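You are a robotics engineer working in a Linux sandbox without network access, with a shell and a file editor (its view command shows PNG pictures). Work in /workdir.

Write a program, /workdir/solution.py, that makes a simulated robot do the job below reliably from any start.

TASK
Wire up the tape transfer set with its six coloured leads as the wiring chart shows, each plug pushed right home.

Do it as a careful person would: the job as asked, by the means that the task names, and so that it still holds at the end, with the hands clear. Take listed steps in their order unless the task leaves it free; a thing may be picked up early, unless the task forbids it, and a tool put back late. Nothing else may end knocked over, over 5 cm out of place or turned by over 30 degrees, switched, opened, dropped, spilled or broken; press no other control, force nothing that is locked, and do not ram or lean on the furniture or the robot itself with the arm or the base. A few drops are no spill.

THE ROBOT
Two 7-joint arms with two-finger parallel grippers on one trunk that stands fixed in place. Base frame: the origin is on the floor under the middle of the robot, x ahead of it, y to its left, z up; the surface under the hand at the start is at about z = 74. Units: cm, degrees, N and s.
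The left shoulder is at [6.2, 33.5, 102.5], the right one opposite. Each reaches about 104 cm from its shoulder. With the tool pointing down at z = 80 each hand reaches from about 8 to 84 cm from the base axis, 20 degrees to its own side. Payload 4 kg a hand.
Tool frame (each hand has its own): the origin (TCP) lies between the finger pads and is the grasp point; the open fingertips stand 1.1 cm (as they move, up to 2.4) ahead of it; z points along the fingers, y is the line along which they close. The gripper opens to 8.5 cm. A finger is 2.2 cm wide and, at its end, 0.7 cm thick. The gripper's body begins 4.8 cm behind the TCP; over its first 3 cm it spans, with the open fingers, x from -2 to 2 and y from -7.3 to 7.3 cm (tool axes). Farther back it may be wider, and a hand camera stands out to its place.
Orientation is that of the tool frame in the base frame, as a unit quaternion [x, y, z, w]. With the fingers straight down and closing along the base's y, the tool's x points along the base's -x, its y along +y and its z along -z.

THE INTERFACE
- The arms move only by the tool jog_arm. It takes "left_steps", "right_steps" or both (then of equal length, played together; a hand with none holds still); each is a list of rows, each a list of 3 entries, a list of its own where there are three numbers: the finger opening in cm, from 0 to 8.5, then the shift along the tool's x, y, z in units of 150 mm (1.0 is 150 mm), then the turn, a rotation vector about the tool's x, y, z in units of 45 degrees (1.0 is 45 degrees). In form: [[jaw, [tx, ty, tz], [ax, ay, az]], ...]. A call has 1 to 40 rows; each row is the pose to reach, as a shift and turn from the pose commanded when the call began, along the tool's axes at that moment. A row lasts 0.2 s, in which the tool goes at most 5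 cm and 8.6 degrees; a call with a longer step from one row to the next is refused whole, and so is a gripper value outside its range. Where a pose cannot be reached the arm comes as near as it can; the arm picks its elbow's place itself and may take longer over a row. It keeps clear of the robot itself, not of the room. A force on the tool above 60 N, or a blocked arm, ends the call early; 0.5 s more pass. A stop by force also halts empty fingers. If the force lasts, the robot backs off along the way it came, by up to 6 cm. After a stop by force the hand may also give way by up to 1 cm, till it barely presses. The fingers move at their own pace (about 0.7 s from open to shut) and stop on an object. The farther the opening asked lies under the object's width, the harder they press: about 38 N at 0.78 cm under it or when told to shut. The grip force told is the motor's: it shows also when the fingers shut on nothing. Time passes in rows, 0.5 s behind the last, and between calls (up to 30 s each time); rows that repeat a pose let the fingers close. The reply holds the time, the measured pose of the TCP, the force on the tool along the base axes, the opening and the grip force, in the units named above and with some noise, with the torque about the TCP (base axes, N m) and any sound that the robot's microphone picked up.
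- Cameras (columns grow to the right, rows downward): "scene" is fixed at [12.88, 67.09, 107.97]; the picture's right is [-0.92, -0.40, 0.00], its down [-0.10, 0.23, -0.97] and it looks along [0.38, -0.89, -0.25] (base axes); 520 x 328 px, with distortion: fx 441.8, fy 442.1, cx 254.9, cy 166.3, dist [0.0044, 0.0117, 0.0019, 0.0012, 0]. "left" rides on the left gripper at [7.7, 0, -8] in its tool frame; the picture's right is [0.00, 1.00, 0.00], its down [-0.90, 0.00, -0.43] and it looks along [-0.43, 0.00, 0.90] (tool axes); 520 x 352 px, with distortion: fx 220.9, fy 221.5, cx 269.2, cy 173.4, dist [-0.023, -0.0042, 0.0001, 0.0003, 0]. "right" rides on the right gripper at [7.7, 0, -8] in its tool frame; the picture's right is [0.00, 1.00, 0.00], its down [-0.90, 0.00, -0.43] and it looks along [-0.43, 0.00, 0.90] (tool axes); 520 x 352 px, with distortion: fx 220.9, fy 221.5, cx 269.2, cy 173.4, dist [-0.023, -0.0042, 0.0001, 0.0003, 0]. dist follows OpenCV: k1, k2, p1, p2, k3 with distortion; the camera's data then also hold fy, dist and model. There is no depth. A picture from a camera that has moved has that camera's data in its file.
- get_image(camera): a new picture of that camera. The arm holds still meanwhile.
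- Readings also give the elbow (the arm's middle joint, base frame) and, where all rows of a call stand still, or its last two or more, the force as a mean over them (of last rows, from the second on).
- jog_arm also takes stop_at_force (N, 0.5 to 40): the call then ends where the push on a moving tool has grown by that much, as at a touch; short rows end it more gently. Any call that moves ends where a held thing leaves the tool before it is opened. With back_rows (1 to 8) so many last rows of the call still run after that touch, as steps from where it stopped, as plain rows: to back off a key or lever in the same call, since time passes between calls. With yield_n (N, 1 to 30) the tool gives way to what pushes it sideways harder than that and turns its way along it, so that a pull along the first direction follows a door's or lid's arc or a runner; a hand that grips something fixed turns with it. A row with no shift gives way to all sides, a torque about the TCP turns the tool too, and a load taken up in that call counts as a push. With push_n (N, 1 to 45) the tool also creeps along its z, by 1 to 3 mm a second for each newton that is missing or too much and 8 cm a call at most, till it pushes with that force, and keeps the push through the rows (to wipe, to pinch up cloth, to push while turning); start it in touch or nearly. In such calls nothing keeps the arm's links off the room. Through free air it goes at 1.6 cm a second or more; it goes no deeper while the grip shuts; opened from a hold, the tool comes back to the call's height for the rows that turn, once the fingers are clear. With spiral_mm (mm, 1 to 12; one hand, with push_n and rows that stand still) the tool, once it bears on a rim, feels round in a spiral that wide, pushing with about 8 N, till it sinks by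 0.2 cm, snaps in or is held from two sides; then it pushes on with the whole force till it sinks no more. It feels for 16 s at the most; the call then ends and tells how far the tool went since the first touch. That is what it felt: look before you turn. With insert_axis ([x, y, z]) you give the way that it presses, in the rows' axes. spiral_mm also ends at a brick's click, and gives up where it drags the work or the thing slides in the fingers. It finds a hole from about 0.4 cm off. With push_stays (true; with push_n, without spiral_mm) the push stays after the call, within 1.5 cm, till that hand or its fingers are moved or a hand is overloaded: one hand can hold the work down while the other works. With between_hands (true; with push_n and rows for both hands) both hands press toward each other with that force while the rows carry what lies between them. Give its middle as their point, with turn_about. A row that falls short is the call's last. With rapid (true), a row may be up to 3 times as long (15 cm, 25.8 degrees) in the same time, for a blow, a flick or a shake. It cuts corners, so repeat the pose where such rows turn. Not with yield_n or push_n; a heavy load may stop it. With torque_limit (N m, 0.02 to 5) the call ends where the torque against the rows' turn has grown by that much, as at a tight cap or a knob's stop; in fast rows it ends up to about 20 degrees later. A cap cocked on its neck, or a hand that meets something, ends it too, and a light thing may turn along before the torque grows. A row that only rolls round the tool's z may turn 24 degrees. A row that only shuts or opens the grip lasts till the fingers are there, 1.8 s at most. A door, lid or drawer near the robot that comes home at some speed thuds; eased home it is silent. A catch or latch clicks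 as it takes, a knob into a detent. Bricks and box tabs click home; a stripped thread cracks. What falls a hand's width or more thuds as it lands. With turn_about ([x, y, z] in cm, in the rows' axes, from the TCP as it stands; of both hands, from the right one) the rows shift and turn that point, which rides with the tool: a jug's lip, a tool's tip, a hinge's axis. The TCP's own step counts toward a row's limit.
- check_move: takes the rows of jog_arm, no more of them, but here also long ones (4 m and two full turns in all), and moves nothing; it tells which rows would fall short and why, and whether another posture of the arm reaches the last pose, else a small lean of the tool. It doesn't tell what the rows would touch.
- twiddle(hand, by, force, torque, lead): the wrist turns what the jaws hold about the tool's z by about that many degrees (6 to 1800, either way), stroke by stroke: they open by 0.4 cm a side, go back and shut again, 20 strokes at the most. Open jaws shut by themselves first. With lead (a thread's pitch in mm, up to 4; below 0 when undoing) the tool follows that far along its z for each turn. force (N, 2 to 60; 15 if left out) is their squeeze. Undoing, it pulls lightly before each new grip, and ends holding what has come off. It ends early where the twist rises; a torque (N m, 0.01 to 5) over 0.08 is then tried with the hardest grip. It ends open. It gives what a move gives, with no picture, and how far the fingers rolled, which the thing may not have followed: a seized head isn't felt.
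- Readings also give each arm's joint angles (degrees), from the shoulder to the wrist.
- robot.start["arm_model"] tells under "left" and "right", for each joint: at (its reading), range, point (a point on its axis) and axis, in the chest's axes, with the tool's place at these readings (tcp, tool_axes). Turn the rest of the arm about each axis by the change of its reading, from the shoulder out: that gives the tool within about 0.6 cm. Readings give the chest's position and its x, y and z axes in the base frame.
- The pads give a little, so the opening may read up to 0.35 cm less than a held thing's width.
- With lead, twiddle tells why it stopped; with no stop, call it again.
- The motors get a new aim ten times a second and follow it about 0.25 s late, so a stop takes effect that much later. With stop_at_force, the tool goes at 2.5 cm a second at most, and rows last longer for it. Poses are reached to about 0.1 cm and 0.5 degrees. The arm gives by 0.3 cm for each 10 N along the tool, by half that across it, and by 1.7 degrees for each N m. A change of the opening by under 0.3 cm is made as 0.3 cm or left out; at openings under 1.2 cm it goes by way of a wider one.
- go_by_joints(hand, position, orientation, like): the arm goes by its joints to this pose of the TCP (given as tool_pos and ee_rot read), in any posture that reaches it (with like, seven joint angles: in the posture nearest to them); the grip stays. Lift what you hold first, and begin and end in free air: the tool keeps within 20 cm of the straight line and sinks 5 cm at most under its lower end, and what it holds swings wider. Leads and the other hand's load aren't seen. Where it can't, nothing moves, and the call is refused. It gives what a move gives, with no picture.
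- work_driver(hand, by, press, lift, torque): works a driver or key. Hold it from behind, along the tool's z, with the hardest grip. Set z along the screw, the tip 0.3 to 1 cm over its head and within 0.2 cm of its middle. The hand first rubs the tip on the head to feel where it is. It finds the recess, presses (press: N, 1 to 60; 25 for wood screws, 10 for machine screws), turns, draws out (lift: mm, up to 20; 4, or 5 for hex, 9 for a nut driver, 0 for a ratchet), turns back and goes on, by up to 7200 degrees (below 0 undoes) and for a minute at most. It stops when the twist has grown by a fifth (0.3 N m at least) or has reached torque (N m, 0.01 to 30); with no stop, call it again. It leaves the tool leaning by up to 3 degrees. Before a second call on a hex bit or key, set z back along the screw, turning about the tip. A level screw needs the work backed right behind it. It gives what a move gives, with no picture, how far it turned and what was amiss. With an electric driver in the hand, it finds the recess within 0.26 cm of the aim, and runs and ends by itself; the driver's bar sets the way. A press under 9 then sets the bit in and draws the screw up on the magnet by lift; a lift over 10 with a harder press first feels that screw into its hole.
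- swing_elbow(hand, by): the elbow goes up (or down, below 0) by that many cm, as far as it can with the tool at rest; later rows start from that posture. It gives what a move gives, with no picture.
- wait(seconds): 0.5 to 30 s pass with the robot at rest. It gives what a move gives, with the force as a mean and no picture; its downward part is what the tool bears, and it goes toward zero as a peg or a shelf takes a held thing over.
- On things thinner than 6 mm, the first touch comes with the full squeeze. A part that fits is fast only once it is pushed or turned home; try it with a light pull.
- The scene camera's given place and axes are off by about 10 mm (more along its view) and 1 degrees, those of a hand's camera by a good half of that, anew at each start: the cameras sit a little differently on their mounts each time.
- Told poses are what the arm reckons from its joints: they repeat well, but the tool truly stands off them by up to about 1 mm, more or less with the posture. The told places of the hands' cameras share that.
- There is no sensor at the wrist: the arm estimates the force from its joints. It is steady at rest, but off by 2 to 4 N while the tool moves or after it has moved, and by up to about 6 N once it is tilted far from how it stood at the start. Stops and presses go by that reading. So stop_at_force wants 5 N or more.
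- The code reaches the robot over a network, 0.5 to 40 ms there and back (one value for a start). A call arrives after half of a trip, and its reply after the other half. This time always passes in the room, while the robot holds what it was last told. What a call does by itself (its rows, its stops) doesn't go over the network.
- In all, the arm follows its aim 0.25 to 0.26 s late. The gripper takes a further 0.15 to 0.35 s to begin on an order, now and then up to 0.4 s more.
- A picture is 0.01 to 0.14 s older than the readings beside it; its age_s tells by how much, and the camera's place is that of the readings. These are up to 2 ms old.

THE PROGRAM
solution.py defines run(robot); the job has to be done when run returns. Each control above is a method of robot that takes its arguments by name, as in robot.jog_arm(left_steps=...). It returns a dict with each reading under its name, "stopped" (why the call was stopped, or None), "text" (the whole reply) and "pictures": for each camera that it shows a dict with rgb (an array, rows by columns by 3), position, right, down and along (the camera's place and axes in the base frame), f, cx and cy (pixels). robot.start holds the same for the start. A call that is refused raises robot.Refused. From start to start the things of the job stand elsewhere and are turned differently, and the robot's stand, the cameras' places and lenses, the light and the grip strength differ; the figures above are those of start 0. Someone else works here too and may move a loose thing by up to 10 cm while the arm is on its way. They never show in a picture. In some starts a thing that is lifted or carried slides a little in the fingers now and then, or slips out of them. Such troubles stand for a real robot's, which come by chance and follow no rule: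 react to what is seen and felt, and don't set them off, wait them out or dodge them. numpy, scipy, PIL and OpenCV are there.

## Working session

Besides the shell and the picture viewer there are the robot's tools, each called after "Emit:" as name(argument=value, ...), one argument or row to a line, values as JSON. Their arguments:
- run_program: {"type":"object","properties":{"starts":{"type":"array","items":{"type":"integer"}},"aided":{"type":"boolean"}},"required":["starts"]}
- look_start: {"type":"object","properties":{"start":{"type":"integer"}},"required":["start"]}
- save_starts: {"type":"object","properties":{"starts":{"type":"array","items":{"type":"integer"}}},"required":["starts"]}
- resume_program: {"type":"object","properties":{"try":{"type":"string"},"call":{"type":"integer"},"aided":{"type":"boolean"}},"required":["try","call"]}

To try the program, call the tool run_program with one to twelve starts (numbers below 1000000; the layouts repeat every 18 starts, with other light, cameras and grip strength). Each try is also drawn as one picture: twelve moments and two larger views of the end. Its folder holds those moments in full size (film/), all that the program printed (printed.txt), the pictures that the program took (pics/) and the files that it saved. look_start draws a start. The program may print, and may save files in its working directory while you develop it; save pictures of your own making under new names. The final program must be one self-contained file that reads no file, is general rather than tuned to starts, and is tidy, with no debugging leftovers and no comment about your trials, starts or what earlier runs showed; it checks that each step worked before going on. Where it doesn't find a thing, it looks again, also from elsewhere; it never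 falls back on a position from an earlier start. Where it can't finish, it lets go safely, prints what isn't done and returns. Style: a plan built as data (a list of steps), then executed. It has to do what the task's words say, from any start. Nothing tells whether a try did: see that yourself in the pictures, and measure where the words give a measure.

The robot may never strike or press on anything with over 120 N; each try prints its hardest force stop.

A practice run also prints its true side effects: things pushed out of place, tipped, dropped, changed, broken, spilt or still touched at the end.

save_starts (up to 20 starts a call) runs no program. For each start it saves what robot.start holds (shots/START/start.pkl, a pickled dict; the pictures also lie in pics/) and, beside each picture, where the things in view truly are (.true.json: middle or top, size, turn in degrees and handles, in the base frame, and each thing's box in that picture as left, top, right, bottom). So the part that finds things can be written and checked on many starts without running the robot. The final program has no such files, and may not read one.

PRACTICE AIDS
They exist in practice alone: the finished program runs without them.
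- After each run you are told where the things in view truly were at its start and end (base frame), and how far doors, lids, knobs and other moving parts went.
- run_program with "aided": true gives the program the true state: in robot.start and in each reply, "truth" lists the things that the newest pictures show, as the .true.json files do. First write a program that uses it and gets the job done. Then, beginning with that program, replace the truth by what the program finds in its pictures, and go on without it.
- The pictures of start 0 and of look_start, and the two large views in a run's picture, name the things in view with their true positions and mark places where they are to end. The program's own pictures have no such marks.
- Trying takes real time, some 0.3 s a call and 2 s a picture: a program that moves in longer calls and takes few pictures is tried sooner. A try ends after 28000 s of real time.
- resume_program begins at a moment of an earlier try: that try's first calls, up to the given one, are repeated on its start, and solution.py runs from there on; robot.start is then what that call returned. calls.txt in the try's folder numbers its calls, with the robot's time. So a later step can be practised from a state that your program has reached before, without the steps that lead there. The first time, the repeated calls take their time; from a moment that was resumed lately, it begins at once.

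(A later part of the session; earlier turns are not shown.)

Emit:
run_program(
  starts=[23,27,33,34,35,30,200,201,202,204,208,209],
  aided=true,
)

```text
start 23: the program ran to its end; ended at 1168 s after 763 calls; force stops 0; side effects: none; picture: runs/017_start23/film.png
truly, at the start (base frame, cm): yellow lead middle [43.2, -14.3, 74.6]; yellow plug middle [45.5, 9.6, 74.6], turned -2.0 degrees; yellow plug middle [41.1, -38.3, 74.6], turned -175.0 degrees; white lead middle [26.3, -14.5, 74.3]; white plug middle [21.1, 9.0, 74.6], turned 12.0 degrees; white plug middle [31.4, -38.1, 74.6], turned -168.0 degrees; red lead middle [33.7, -7.6, 74.3]; red plug middle [35.6, 16.5, 74.6], turned -5.0 degrees; red plug middle [31.7, -31.6, 74.6], turned 175.0 degrees; grey lead middle [43.5, -21.5, 74.3]; grey plug middle [43.2, 2.6, 74.5], turned 0.0 degrees; grey plug middle [45.9, -45.2, 74.6], turned -163.0 degrees; green lead middle [32.1, -28.1, 74.2]; green plug middle [25.6, -4.6, 74.5], turned 16.0 degrees; green plug middle [38.6, -51.5, 74.5], turned -165.0 degrees; blue lead middle [41.1, -28.7, 74.3]
truly, at the end (base frame, cm): yellow lead middle [38.4, -1.0, 75.9]; yellow plug middle [50.1, 8.1, 78.0], turned -90.0 degrees; yellow plug middle [50.1, -4.5, 78.0], turned -90.0 degrees; white lead middle [37.6, -1.4, 76.0]; white plug middle [50.1, 4.7, 78.0], turned -91.0 degrees; white plug middle [50.1, -7.9, 78.0], turned -90.0 degrees; red lead middle [37.6, -4.6, 76.0]; red plug middle [50.1, 1.3, 78.0], turned -90.0 degrees; red plug middle [50.1, -11.3, 78.0], turned -90.0 degrees; grey lead middle [38.8, -25.5, 75.7]; grey plug middle [50.1, -15.5, 78.0], turned -90.0 degrees; grey plug middle [50.1, -32.5, 78.0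], turned -90.0 degrees; green lead middle [38.8, -31.1, 75.7]; green plug middle [50.3, -19.5, 78.0], turned -90.0 degrees; green plug middle [50.3, -37.5, 78.0], turned -90.0 degrees; blue lead middle [39.7, -33.9, 75.6]

start 27: the program ran to its end; ended at 1358 s after 867 calls; force stops 0; side effects: none; picture: runs/017_start27/film.png
truly, at the start (base frame, cm): yellow lead middle [52.2, -8.4, 74.3]; yellow plug middle [50.7, 15.7, 74.6], turned 4.0 degrees; yellow plug middle [53.8, -32.5, 74.6], turned -175.0 degrees; white lead middle [41.1, -13.7, 74.3]; white plug middle [38.3, 10.3, 74.6], turned 8.0 degrees; white plug middle [44.7, -37.6, 74.6], turned -165.0 degrees; red lead middle [44.7, -7.0, 74.3]; red plug middle [41.1, 16.9, 74.6], turned 9.0 degrees; red plug middle [48.2, -30.9, 74.6], turned -171.0 degrees; grey lead middle [61.3, -16.8, 74.3]; grey plug middle [60.6, 7.3, 74.5], turned 2.0 degrees; grey plug middle [62.0, -40.9, 74.5], turned -178.0 degrees; green lead middle [43.9, -21.5, 74.2]; green plug middle [40.5, 2.7, 74.5], turned 9.0 degrees; green plug middle [46.6, -45.7, 74.5], turned -175.0 degrees; blue lead middle [53.5, -21.2, 74.2]
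truly, at the end (base frame, cm): yellow lead middle [53.4, -1.0, 75.8]; yellow plug middle [65.1, 8.1, 78.0], turned -90.0 degrees; yellow plug middle [65.1, -4.5, 78.0], turned -89.0 degrees; white lead middle [52.6, -1.3, 76.0]; white plug middle [65.0, 4.7, 78.0], turned -90.0 degrees; white plug middle [65.1, -7.9, 78.0], turned -90.0 degrees; red lead middle [52.8, -3.4, 75.8]; red plug middle [65.1, 1.3, 78.0], turned -90.0 degrees; red plug middle [65.2, -11.3, 78.0], turned -90.0 degrees; grey lead middle [53.9, -26.4, 75.9]; grey plug middle [65.1, -15.5, 78.0], turned -90.0 degrees; grey plug middle [65.1, -32.5, 78.0], turned -90.0 degrees; green lead middle [53.0, -28.4, 75.8]; green plug middle [65.3, -19.5, 78.0], turned 90.0 degrees; green plug middle [65.4, -37.5, 78.0], turned 90.0 degrees; blue lead middle [53.9, -35.6, 75.8]

start 33: the program ran to its end; ended at 985 s after 664 calls; force stops 0; side effects: none; picture: runs/017_start33/film.png
truly, at the start (base frame, cm): yellow lead middle [43.1, 11.0, 74.3]; yellow plug middle [42.3, 34.8, 74.6], turned -11.0 degrees; yellow plug middle [45.3, -12.6, 74.6], turned 173.0 degrees; white lead middle [34.2, -6.9, 74.3]; white plug middle [28.1, 16.5, 74.6], turned 14.0 degrees; white plug middle [40.1, -30.3, 74.6], turned -166.0 degrees; red lead middle [43.9, 11.2, 74.4]; red plug middle [49.6, 34.6, 74.6], turned -13.0 degrees; red plug middle [38.6, -12.3, 74.6], turned 169.0 degrees; grey lead middle [52.0, -12.1, 74.3]; grey plug middle [52.9, 11.9, 74.8], turned -6.0 degrees; grey plug middle [52.7, -36.2, 74.5], turned -180.0 degrees; green lead middle [28.8, 3.7, 74.2]; green plug middle [25.7, 27.8, 74.5], turned 7.0 degrees; green plug middle [32.0, -20.4, 74.5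], turned -173.0 degrees; blue lead middle [53.2, 2.9, 74.2]
truly, at the end (base frame, cm): yellow lead middle [42.7, 17.3, 75.9]; yellow plug middle [55.1, 23.1, 78.0], turned -90.0 degrees; yellow plug middle [55.1, 10.5, 78.0], turned -90.0 degrees; white lead middle [42.6, 13.6, 75.9]; white plug middle [55.1, 19.7, 78.0], turned -91.0 degrees; white plug middle [55.1, 7.1, 78.0], turned -89.0 degrees; red lead middle [42.5, 10.0, 75.8]; red plug middle [55.0, 16.3, 78.0], turned -90.0 degrees; red plug middle [55.0, 3.7, 78.0], turned -90.0 degrees; grey lead middle [43.2, -9.7, 75.8]; grey plug middle [55.1, -0.5, 78.0], turned -90.0 degrees; grey plug middle [55.1, -17.5, 78.0], turned -90.0 degrees; green lead middle [43.1, -12.7, 76.0]; green plug middle [55.3, -4.5, 78.0], turned -90.0 degrees; green plug middle [55.3, -22.5, 78.0], turned -90.0 degrees; blue lead middle [43.9, -20.5, 75.8]

start 34: the program ran to its end; ended at 1278 s after 852 calls; force stops 0; side effects: none; picture: runs/017_start34/film.png
truly, at the start (base frame, cm): yellow lead middle [43.8, 11.9, 74.3]; yellow plug middle [41.4, 35.9, 74.6], turned 2.0 degrees; yellow plug middle [44.9, -12.1, 74.6], turned -180.0 degrees; white lead middle [40.7, 3.1, 74.3]; white plug middle [43.1, 27.0, 74.7], turned -3.0 degrees; white plug middle [37.0, -20.8, 74.6], turned 173.0 degrees; red lead middle [41.3, 14.3, 74.3]; red plug middle [46.2, 37.8, 74.6], turned -5.0 degrees; red plug middle [36.4, -9.2, 74.6], turned 168.0 degrees; grey lead middle [49.0, 5.1, 74.3]; grey plug middle [46.9, 29.0, 74.6], turned 11.0 degrees; grey plug middle [49.0, -19.0, 74.5], turned 179.0 degrees; green lead middle [32.6, -10.0, 74.2]; green plug middle [31.6, 14.3, 74.5], turned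 2.0 degrees; green plug middle [33.7, -34.3, 74.5], turned -178.0 degrees; blue lead middle [47.1, 12.9, 74.3]
truly, at the end (base frame, cm): yellow lead middle [43.0, 19.4, 76.2]; yellow plug middle [55.1, 28.1, 78.0], turned 177.0 degrees; yellow plug middle [55.1, 15.5, 78.0], turned -83.0 degrees; white lead middle [42.9, 17.9, 76.4]; white plug middle [55.1, 24.8, 78.0], turned -91.0 degrees; white plug middle [55.1, 12.1, 78.0], turned -90.0 degrees; red lead middle [42.9, 16.1, 76.0]; red plug middle [55.1, 21.3, 78.0], turned -90.0 degrees; red plug middle [55.0, 8.7, 77.9], turned -90.0 degrees; grey lead middle [48.8, -4.5, 77.8]; grey plug middle [55.0, 4.6, 78.0], turned -91.0 degrees; grey plug middle [55.1, -12.5, 78.1], turned 90.0 degrees; green lead middle [43.6, -9.2, 75.6]; green plug middle [55.3, 0.5, 78.0], turned -90.0 degrees; green plug middle [55.3, -17.5, 78.0], turned -90.0 degrees; blue lead middle [43.9, -15.8, 75.8]

start 35: the program ran to its end; ended at 1143 s after 743 calls; force stops 0; side effects: none; picture: runs/017_start35/film.png
truly, at the start (base frame, cm): yellow lead middle [45.1, -10.6, 74.3]; yellow plug middle [42.7, 13.4, 74.6], turned 5.0 degrees; yellow plug middle [48.7, -34.5, 74.6], turned -167.0 degrees; white lead middle [27.8, -19.8, 74.3]; white plug middle [29.1, 4.4, 74.6], turned -3.0 degrees; white plug middle [26.4, -43.9, 74.6], turned 177.0 degrees; red lead middle [35.7, -3.9, 74.3]; red plug middle [32.9, 20.0, 74.6], turned 2.0 degrees; red plug middle [38.4, -27.9, 74.6], turned -173.0 degrees; grey lead middle [51.6, -18.7, 74.3]; grey plug middle [49.8, 5.3, 74.5], turned 4.0 degrees; grey plug middle [53.3, -42.8, 74.5], turned -176.0 degrees; green lead middle [34.5, -13.2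, 74.3]; green plug middle [37.8, 10.8, 74.5], turned -18.0 degrees; green plug middle [34.1, -37.5, 74.5], turned 180.0 degrees; blue lead middle [44.8, -30.1, 74.2]
truly, at the end (base frame, cm): yellow lead middle [44.6, -2.3, 76.0]; yellow plug middle [55.1, 8.1, 78.0], turned -90.0 degrees; yellow plug middle [55.1, -4.5, 78.0], turned -89.0 degrees; white lead middle [42.7, -0.8, 75.9]; white plug middle [55.1, 4.7, 78.0], turned -91.0 degrees; white plug middle [55.1, -7.9, 78.0], turned -90.0 degrees; red lead middle [42.5, -4.8, 75.7]; red plug middle [55.0, 1.3, 78.0], turned -91.0 degrees; red plug middle [55.0, -11.3, 77.9], turned -90.0 degrees; grey lead middle [43.9, -26.5, 75.7]; grey plug middle [55.1, -15.5, 78.0], turned -90.0 degrees; grey plug middle [55.1, -32.5, 78.0], turned -89.0 degrees; green lead middle [43.1, -28.0, 75.8]; green plug middle [55.3, -19.5, 78.0], turned -90.0 degrees; green plug middle [55.3, -37.5, 78.0], turned -89.0 degrees; blue lead middle [43.9, -35.5, 75.8]

start 30: the program ran to its end; ended at 1353 s after 912 calls; force stops 0; side effects: none; picture: runs/017_start30/film.png
truly, at the start (base frame, cm): yellow lead middle [47.8, 11.4, 74.3]; yellow plug middle [46.7, 35.5, 74.6], turned 2.0 degrees; yellow plug middle [48.6, -12.7, 74.6], turned -178.0 degrees; white lead middle [31.8, 7.0, 74.5]; white plug middle [35.9, 30.3, 74.6], turned -6.0 degrees; white plug middle [19.3, -11.9, 74.7], turned 119.0 degrees; red lead middle [28.3, 13.6, 74.3]; red plug middle [31.6, 37.6, 74.6], turned -8.0 degrees; red plug middle [24.8, -10.3, 74.6], turned 172.0 degrees; grey lead middle [44.0, 3.8, 74.4]; grey plug middle [49.0, 27.4, 74.6], turned -15.0 degrees; grey plug middle [39.1, -19.7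, 74.6], turned 167.0 degrees; green lead middle [29.5, -8.9, 74.2]; green plug middle [29.4, 15.3, 74.5], turned -3.0 degrees; green plug middle [32.2, -33.1, 74.5], turned -175.0 degrees; blue lead middle [39.6, -9.6, 74.2]
truly, at the end (base frame, cm): yellow lead middle [41.2, 14.9, 76.7]; yellow plug middle [50.0, 28.0, 78.0], turned -87.0 degrees; yellow plug middle [50.1, 15.4, 78.0], turned -88.0 degrees; white lead middle [40.5, 12.8, 76.2]; white plug middle [50.1, 24.7, 78.0], turned -90.0 degrees; white plug middle [50.1, 12.1, 78.0], turned -89.0 degrees; red lead middle [40.1, 9.8, 75.6]; red plug middle [50.1, 21.3, 78.0], turned -90.0 degrees; red plug middle [50.1, 8.7, 78.0], turned -89.0 degrees; grey lead middle [41.3, -0.9, 76.7]; grey plug middle [50.1, -12.5, 78.0], turned -91.0 degrees; grey plug middle [50.1, 4.5, 78.0], turned -89.0 degrees; green lead middle [38.7, -9.2, 76.5]; green plug middle [50.3, -17.5, 78.0], turned -90.0 degrees; green plug middle [50.3, 0.5, 78.0], turned -90.0 degrees; blue lead middle [38.9, -15.4, 75.7]

start 200: the program ran to its end; ended at 1244 s after 816 calls; force stops 0; side effects: none; picture: runs/017_start200/film.png
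truly, at the start (base frame, cm): yellow lead middle [52.7, -2.6, 74.3]; yellow plug middle [54.6, 21.5, 74.6], turned -3.0 degrees; yellow plug middle [48.9, -26.4, 74.6], turned 166.0 degrees; white lead middle [32.5, -4.8, 74.3]; white plug middle [34.2, 19.3, 74.6], turned -4.0 degrees; white plug middle [30.5, -28.9, 74.6], turned 176.0 degrees; red lead middle [47.9, 0.1, 74.3]; red plug middle [48.6, 24.3, 74.6], turned -2.0 degrees; red plug middle [47.0, -24.0, 74.6], turned 178.0 degrees; grey lead middle [54.0, -13.8, 74.3]; grey plug middle [55.4, 10.3, 74.7], turned -1.0 degrees; grey plug middle [52.5, -37.8, 74.5], turned 177.0 degrees; green lead middle [39.9, -0.1, 74.2]; green plug middle [40.4, 24.3, 74.5], turned -1.0 degrees; green plug middle [39.4, -24.4, 74.5], turned 179.0 degrees; blue lead middle [43.3, -10.6, 74.2]
truly, at the end (base frame, cm): yellow lead middle [43.5, 9.0, 76.1]; yellow plug middle [55.1, 18.1, 78.0], turned -90.0 degrees; yellow plug middle [55.1, 5.5, 78.0], turned -89.0 degrees; white lead middle [42.8, 6.9, 75.8]; white plug middle [55.0, 14.7, 78.0], turned -90.0 degrees; white plug middle [55.1, 2.1, 78.0], turned -89.0 degrees; red lead middle [42.6, 5.2, 76.0]; red plug middle [55.1, 11.3, 78.0], turned -90.0 degrees; red plug middle [55.0, -1.3, 78.0], turned -90.0 degrees; grey lead middle [43.4, -14.2, 75.7]; grey plug middle [55.1, -5.5, 78.0], turned -90.0 degrees; grey plug middle [55.1, -22.5, 78.0], turned -90.0 degrees; green lead middle [44.2, -15.7, 76.0]; green plug middle [55.3, -9.5, 78.0], turned -90.0 degrees; green plug middle [55.3, -27.5, 78.0], turned -89.0 degrees; blue lead middle [44.1, -24.7, 75.8]

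start 201: the program ran to its end; ended at 1268 s after 840 calls; force stops 0; side effects: none; picture: runs/017_start201/film.png
truly, at the start (base frame, cm): yellow lead middle [58.8, 4.1, 74.3]; yellow plug middle [62.8, 27.9, 74.6], turned -13.0 degrees; yellow plug middle [57.5, -19.9, 74.6], turned -177.0 degrees; white lead middle [38.6, 3.6, 74.3]; white plug middle [40.8, 27.7, 74.6], turned -5.0 degrees; white plug middle [36.2, -20.4, 74.6], turned 175.0 degrees; red lead middle [48.3, 3.1, 74.4]; red plug middle [48.5, 27.1, 74.6], turned -2.0 degrees; red plug middle [45.7, -20.9, 74.6], turned 175.0 degrees; grey lead middle [62.3, -3.2, 74.3]; grey plug middle [64.8, 20.8, 74.5], turned -9.0 degrees; grey plug middle [61.3, -27.2, 74.5], turned 179.0 degrees; green lead middle [48.8, -15.0, 74.2]; green plug middle [42.9, 8.4, 74.5], turned 5.0 degrees; green plug middle [56.0, -38.1, 74.5], turned -165.0 degrees; blue lead middle [52.0, -3.3, 74.2]
truly, at the end (base frame, cm): yellow lead middle [53.2, 14.7, 75.9]; yellow plug middle [65.0, 23.1, 78.0], turned -90.0 degrees; yellow plug middle [65.1, 10.5, 78.0], turned -90.0 degrees; white lead middle [52.7, 14.7, 76.0]; white plug middle [65.1, 19.7, 78.0], turned -91.0 degrees; white plug middle [65.1, 7.1, 78.0], turned -90.0 degrees; red lead middle [52.7, 9.1, 75.9]; red plug middle [65.1, 16.3, 78.0], turned -90.0 degrees; red plug middle [65.0, 3.7, 78.0], turned -89.0 degrees; grey lead middle [55.1, -13.5, 76.6]; grey plug middle [65.1, -0.5, 78.0], turned -89.0 degrees; grey plug middle [65.1, -17.5, 78.1], turned -90.0 degrees; green lead middle [54.4, -14.1, 75.7]; green plug middle [65.3, -4.5, 78.0], turned -90.0 degrees; green plug middle [65.2, -22.5, 78.0], turned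 -90.0 degrees; blue lead middle [55.0, -17.8, 75.4]

start 202: the program ran to its end; ended at 941 s after 644 calls; force stops 0; side effects: none; picture: runs/017_start202/film.png
truly, at the start (base frame, cm): yellow lead middle [44.0, -11.8, 74.3]; yellow plug middle [43.0, 12.3, 74.6], turned 2.0 degrees; yellow plug middle [44.9, -36.0, 74.6], turned -178.0 degrees; white lead middle [33.4, -9.9, 74.3]; white plug middle [30.0, 14.0, 74.6], turned 8.0 degrees; white plug middle [36.6, -33.8, 74.6], turned -172.0 degrees; red lead middle [35.5, -2.5, 74.3]; red plug middle [31.9, 21.3, 74.6], turned 8.0 degrees; red plug middle [39.0, -26.4, 74.6], turned -172.0 degrees; grey lead middle [50.1, -21.2, 74.3]; grey plug middle [51.0, 2.9, 74.5], turned -2.0 degrees; grey plug middle [49.3, -45.3, 74.5], turned 178.0 degrees; green lead middle [30.7, -25.2, 74.2]; green plug middle [26.4, -1.2, 74.5], turned 10.0 degrees; green plug middle [35.1, -49.2, 74.5], turned -170.0 degrees; blue lead middle [41.9, -19.9, 74.2]
truly, at the end (base frame, cm): yellow lead middle [43.3, 4.3, 75.9]; yellow plug middle [55.0, 13.1, 78.0], turned -90.0 degrees; yellow plug middle [55.1, 0.5, 78.0], turned -89.0 degrees; white lead middle [42.6, 3.9, 76.1]; white plug middle [55.1, 9.7, 78.0], turned -90.0 degrees; white plug middle [55.1, -2.9, 78.0], turned -90.0 degrees; red lead middle [42.6, -0.4, 75.9]; red plug middle [55.1, 6.3, 78.0], turned -90.0 degrees; red plug middle [55.1, -6.3, 78.0], turned -89.0 degrees; grey lead middle [43.0, -18.6, 75.9]; grey plug middle [55.1, -10.5, 78.0], turned -90.0 degrees; grey plug middle [55.1, -27.5, 78.0], turned -90.0 degrees; green lead middle [43.2, -23.3, 75.8]; green plug middle [55.4, -14.5, 78.0], turned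 -90.0 degrees; green plug middle [55.4, -32.5, 78.0], turned -90.0 degrees; blue lead middle [43.9, -30.4, 75.8]

start 204: the program ran to its end; ended at 1024 s after 683 calls; force stops 0; side effects: none; picture: runs/017_start204/film.png
truly, at the start (base frame, cm): yellow lead middle [54.2, 6.6, 74.3]; yellow plug middle [59.1, 30.3, 74.6], turned -12.0 degrees; yellow plug middle [49.1, -17.0, 74.6], turned 168.0 degrees; white lead middle [33.1, -6.2, 74.3]; white plug middle [33.0, 18.0, 74.6], turned 0.0 degrees; white plug middle [32.9, -30.3, 74.6], turned 180.0 degrees; red lead middle [41.6, -3.0, 74.3]; red plug middle [40.5, 21.1, 74.6], turned 3.0 degrees; red plug middle [42.7, -27.2, 74.6], turned -177.0 degrees; grey lead middle [58.0, -4.4, 74.3]; grey plug middle [58.2, 19.7, 74.7], turned -2.0 degrees; grey plug middle [58.4, -28.5, 74.5], turned -179.0 degrees; green lead middle [40.3, -17.3, 74.2]; green plug middle [39.2, 7.1, 74.5], turned 3.0 degrees; green plug middle [41.4, -41.6, 74.5], turned -177.0 degrees; blue lead middle [46.6, -18.8, 74.2]
truly, at the end (base frame, cm): yellow lead middle [48.0, 10.8, 75.8]; yellow plug middle [60.1, 18.1, 78.0], turned -90.0 degrees; yellow plug middle [60.1, 5.5, 78.0], turned -90.0 degrees; white lead middle [47.6, 9.1, 76.1]; white plug middle [60.1, 14.7, 78.0], turned -91.0 degrees; white plug middle [60.1, 2.1, 78.0], turned -90.0 degrees; red lead middle [47.6, 4.7, 75.9]; red plug middle [60.1, 11.3, 78.0], turned -90.0 degrees; red plug middle [60.1, -1.3, 78.0], turned -90.0 degrees; grey lead middle [48.5, -15.3, 75.6]; grey plug middle [60.1, -5.5, 77.9], turned -90.0 degrees; grey plug middle [60.1, -22.5, 77.9], turned -89.0 degrees; green lead middle [48.2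, -18.2, 76.0]; green plug middle [60.3, -9.5, 78.0], turned -90.0 degrees; green plug middle [60.4, -27.5, 78.0], turned -90.0 degrees; blue lead middle [48.9, -25.4, 75.9]

start 208: the program ran to its end; ended at 1716 s after 1145 calls; force stops 0; side effects: none; picture: runs/017_start208/film.png
truly, at the start (base frame, cm): yellow lead middle [57.9, 2.1, 74.3]; yellow plug middle [52.4, 25.6, 74.6], turned 13.0 degrees; yellow plug middle [63.3, -21.5, 74.6], turned -167.0 degrees; white lead middle [37.4, 0.7, 74.3]; white plug middle [35.9, 24.8, 74.6], turned 3.0 degrees; white plug middle [38.7, -23.4, 74.6], turned -177.0 degrees; red lead middle [42.9, 2.7, 74.3]; red plug middle [41.9, 26.8, 74.6], turned 2.0 degrees; red plug middle [43.8, -21.4, 74.6], turned -178.0 degrees; grey lead middle [63.4, -8.4, 74.3]; grey plug middle [64.7, 15.7, 74.5], turned -3.0 degrees; grey plug middle [62.0, -32.4, 74.5], turned 177.0 degrees; green lead middle [53.9, -18.3, 74.3]; green plug middle [48.6, 4.9, 74.5], turned 1.0 degrees; green plug middle [57.3, -41.9, 74.5], turned 173.0 degrees; blue lead middle [51.4, -14.1, 74.2]
truly, at the end (base frame, cm): yellow lead middle [52.9, 10.1, 76.0]; yellow plug middle [65.1, 18.1, 78.0], turned -90.0 degrees; yellow plug middle [65.0, 5.5, 78.0], turned -90.0 degrees; white lead middle [52.8, 9.8, 76.2]; white plug middle [65.1, 14.7, 78.0], turned -97.0 degrees; white plug middle [65.1, 2.1, 78.0], turned -89.0 degrees; red lead middle [52.6, 4.8, 75.8]; red plug middle [65.1, 11.3, 78.0], turned -90.0 degrees; red plug middle [65.1, -1.3, 78.0], turned -89.0 degrees; grey lead middle [49.2, -17.6, 75.4]; grey plug middle [65.1, -5.5, 78.0], turned -90.0 degrees; grey plug middle [44.4, -36.2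, 75.4], turned -153.0 degrees; green lead middle [53.2, -19.0, 75.8]; green plug middle [65.4, -9.5, 78.0], turned -90.0 degrees; green plug middle [65.4, -27.5, 78.0], turned -90.0 degrees; blue lead middle [53.9, -25.3, 75.8]
not done: the grey lead is not plugged into monitor PICTURE

start 209: the program ran to its end; ended at 1794 s after 1140 calls; force stops 0; side effects: none; picture: runs/017_start209/film.png
truly, at the start (base frame, cm): yellow lead middle [47.7, -15.9, 74.3]; yellow plug middle [46.3, 8.2, 74.6], turned 3.0 degrees; yellow plug middle [48.9, -40.0, 74.6], turned -177.0 degrees; white lead middle [33.2, -7.5, 74.3]; white plug middle [35.2, 16.6, 74.6], turned -5.0 degrees; white plug middle [31.1, -31.5, 74.6], turned 175.0 degrees; red lead middle [42.7, -19.9, 74.3]; red plug middle [41.9, 4.2, 74.6], turned 2.0 degrees; red plug middle [43.5, -44.1, 74.6], turned -178.0 degrees; grey lead middle [56.5, -18.1, 74.3]; grey plug middle [57.8, 5.9, 74.5], turned -1.0 degrees; grey plug middle [54.8, -42.1, 74.5], turned 175.0 degrees; green lead middle [35.0, -28.9, 74.2]; green plug middle [36.9, -4.6, 74.5], turned -4.0 degrees; green plug middle [33.1, -53.1, 74.5], turned 175.0 degrees; blue lead middle [58.9, -28.5, 74.2]
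truly, at the end (base frame, cm): yellow lead middle [48.4, -0.7, 75.9]; yellow plug middle [60.1, 8.1, 78.0], turned -90.0 degrees; yellow plug middle [60.1, -4.5, 78.0], turned -90.0 degrees; white lead middle [47.7, -0.8, 76.1]; white plug middle [60.1, 4.7, 78.0], turned -90.0 degrees; white plug middle [60.1, -7.9, 78.0], turned -89.0 degrees; red lead middle [47.5, -4.8, 75.8]; red plug middle [60.0, 1.3, 78.0], turned -90.0 degrees; red plug middle [60.0, -11.3, 77.9], turned -89.0 degrees; grey lead middle [49.9, -25.4, 76.8]; grey plug middle [60.1, -15.5, 78.0], turned -90.0 degrees; grey plug middle [60.1, -32.5, 78.0], turned -90.0 degrees; green lead middle [48.4, -26.6, 75.9]; green plug middle [60.3, -19.5, 78.0], turned -90.0 degrees; green plug middle [60.2, -37.5, 78.0], turned -90.0 degrees; blue lead middle [49.2, -35.0, 75.5]
```

```bash
cd /workdir && wc -l src/*.py dev.py && python shifts.py 017 2>&1 | cut -c1-260 | head -120
```

```text
  158 src/a_data.py
  206 src/b_cal.py
  201 src/c_leads.py
  176 src/d_arm.py
   55 src/e_survey.py
  485 src/f_job.py
   78 dev.py
 1359 total
200 pull_aside grey 0:(-4,-56,-93)n 1:(-4,-56,-93)nRake 2:(-14,-55,-113)cB+ 3:(-11,-76,-98)
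200 pull_aside green 0:(-17,-42,-92)cB- 1:(-17,-42,-92)cB- 2:(-17,-42,-94)cB+ 3:(-20,-52,-94)nC+ 4:(-20,-76,-96)
200 draw_out yellow 0:(-2,3,86)c 1:(-2,3,87)cRake 2:(-12,4,88)
200 red left 0:(-13,6,88)c 1:(-13,6,89)cB- 2:(-13,6,87)cB- 3:(-14,6,88)cC+ 4:(-17,-0,95)nP+
200 draw_out grey 0:(-4,-28,82)n 1:(-4,-28,82)nRake 2:(-13,-28,89)
200 grey left 0:(-13,-28,88)m 1:(-13,-28,91)cC+ 2:(-17,-25,92)cC+ 3:(-22,-23,100)mC+ 4:(-24,-19,91)nP+
201 pull_aside grey 0:(-5,-50,-91)n 1:(-5,-50,-90)nRake 2:(-12,-50,-85)cB+ 3:(-14,-76,-100)
201 pull_aside green 0:(-11,-61,-78)cB- 1:(-11,-61,-78)cB+ 2:(-18,-75,-95)
201 grey left 0:(-7,-29,68)m 1:(-7,-29,68)mRake 2:(-8,-28,71)mRake 3:(-11,-28,64)cB+ 4:(-14,-25,82)nP+
201 grey right 0:(-16,-64,-77)c 1:(-17,-64,-99)mB- 2:(-17,-64,-99)mB- 3:(-17,-64,-99)mB- 4:(-21,-62,-121)nP+
201 green right 0:(-18,-61,-94)m 1:(-18,-62,-113)mC+ 2:(-21,-61,-121)cB+ 3:(-23,-59,-143)nP+
202 grey right 0:(-15,-65,-87)m 1:(-15,-65,-87)mC+ 2:(-21,-60,-86)cB+ 3:(-15,-57,-58)cB+ 4:(-18,-59,-76)nP+
204 pull_aside grey 0:(-3,-47,-88)n 1:(-3,-47,-90)nRake 2:(-14,-45,-104)cB+ 3:(-9,-70,-90)nC+ 4:(-10,-78,-92)
204 draw_out yellow 0:(-2,12,77)n 1:(-2,12,77)nRake 2:(-12,13,88)
208 pull_aside grey 0:(-4,-51,-93)n 1:(-4,-51,-92)nRake 2:(-13,-51,-111)cB+ 3:(-20,-74,-111)
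208 white left 0:(-31,7,93)nP+PUSH- 1:(-31,6,66)nP+
208 grey right 0:(-20,-61,-102)nP+PUSH- 1:(-20,-59,-68)nP+PUSH- 2:(-21,-59,-62)nB- 3:(-21,-59,-63)nP+PUSH- 4:(-21,-59,-62)nP+PUSH- 5:(-22,-58,-58)nB- 6:(-22,-58,-60)nP- 7:(-22,-58,-62)nP- 8:(-22,-58,-61)nB- 9:(-22,-58,-62)nP- 10:(-22,-58,-63)nP- 11:(-22,-58,-6
208 confirm grey right 0:(-24,-53,-56)nAim- 1:(-24,-53,-56)nB- 2:(-24,-53,-57)nP- 3:(-24,-53,-58)nAim- 4:(-24,-53,-59)nB- 5:(-24,-54,-59)nAim- 6:(-24,-54,-59)nAim- 7:(-24,-54,-58)nC+ 8:(-22,-54,-54)nAim- 9:(-22,-54,-54)nAim- 10:(-22,-54,-54)nB- 11:(-22,-54,-55
209 pull_aside grey 0:(-7,-50,-94)c 1:(-3,-2,89)nRake 2:(-13,-3,93)cC+ 3:(-6,-51,-72)cC+ 4:(-20,-77,-117)
209 draw_out blue 0:(-2,-30,92)n 1:(-2,-30,91)nRake 2:(-13,-30,91)
209 blue left 0:(-13,-30,91)n 1:(-13,-30,93)cC+ 2:(-17,-27,49)mC+ 3:NoneTugT 4:(-18,-30,51)cP+
209 grey left 0:(-14,-66,18)c 1:(-15,-65,24)cC+ 2:(-11,-69,1)cB+ 3:(-16,-79,-144)nP- 4:(-16,-79,-143)nP- 5:(-16,-79,-143)nB- 6:(-16,-79,-143)nP- 7:(-16,-79,-142)nP- 8:(-16,-79,-141)nB- 9:(-16,-79,-140)nP- 10:(-16,-79,-139)nP- 11:(-16,-79,-138)nC+ 12:(-12,-72,-
209 confirm grey left 0:(-18,-53,-23)c 1:(-18,-53,-23)cB- 2:(-18,-53,-28)cB- 3:(-18,-53,-31)cC+ 4:(-19,-53,-30)cP+
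23 pull_aside green 0:(-13,-59,-75)cB- 1:(-13,-59,-76)nB+ 2:(-18,-73,-91)
23 white right 0:(-23,-39,-80)nAim- 1:(-23,-37,-82)nP+
23 green right 0:(-19,-66,-92)nP+PUSH- 1:(-19,-64,-78)nB+ 2:(-17,-65,-77)nP+
27 pull_aside grey 0:(-4,-49,-89)n 1:(-4,-50,-89)nRake 2:(-14,-48,-99)cB+ 3:(-14,-75,-101)
27 white right 0:(-23,-41,-84)c 1:(-23,-38,-80)cB+ 2:(-20,-37,-78)cB+ 3:(-18,-34,-71)nP+
27 blue left 0:(-12,-30,76)n 1:(-12,-30,76)nB+ 2:(-15,-26,63)nB+ 3:(-15,-28,48)nP+
30 draw_out yellow 0:(-5,7,90)n 1:(-5,7,90)nRake 2:(-13,7,92)
30 yellow right 0:(-3,-35,-60)m 1:(-3,-35,-60)mC- 2:(-3,-35,-56)mC+ 3:(-9,-27,-53)cC+ 4:(-7,-31,-45)cP+
30 green left 0:(-22,-28,98)c 1:(-22,-28,97)cB- 2:(-20,-76,-98)nP+
30 grey right 0:(-13,-22,-55)nP+PUSH- 1:(-10,-25,-20)cC+ 2:(-6,-24,-4)cC+ 3:(-9,-25,-9)cC+ 4:(-10,-22,40)mP+
33 pull_aside grey 0:(-4,-59,-91)n 1:(-4,-59,-90)nRake 2:(-13,-59,-94)nB+ 3:(-13,-76,-96)
33 pull_aside blue 0:(-1,-44,-85)n 1:(-1,-44,-85)nRake 2:(-11,-44,-86)cB+ 3:(-9,-72,-87)
34 blue left 0:(-8,-28,80)m 1:(-8,-28,81)mRake 2:(-12,-28,80)mB- 3:(-11,-29,80)mB- 4:(-12,-28,83)mP- 5:(-12,-28,82)mB- 6:(-11,-28,83)mB- 7:(-12,-28,87)cC+ 8:(-13,-28,55)cB+ 9:(-16,-23,84)nP+
34 grey left 0:(-11,-28,93)m 1:(-14,-28,94)mB- 2:(-14,-28,92)mB- 3:(-14,-28,95)mB- 4:(-14,-28,97)mP+
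34 grey right 0:(-17,-52,-103)c 1:(-18,-52,-96)cB+ 2:(-21,-53,-109)nP+PUSH- 3:(-15,-50,-55)cB+ 4:(-8,-52,-40)nP+
35 pull_aside grey 0:(-3,-51,-87)n 1:(-3,-51,-87)nRake 2:(-12,-51,-89)cB+ 3:(-17,-76,-103)
35 yellow right 0:(-12,-39,-79)c 1:(-12,-39,-80)cB+ 2:(-9,-40,-76)cB+ 3:(-7,-38,-73)nP+
```

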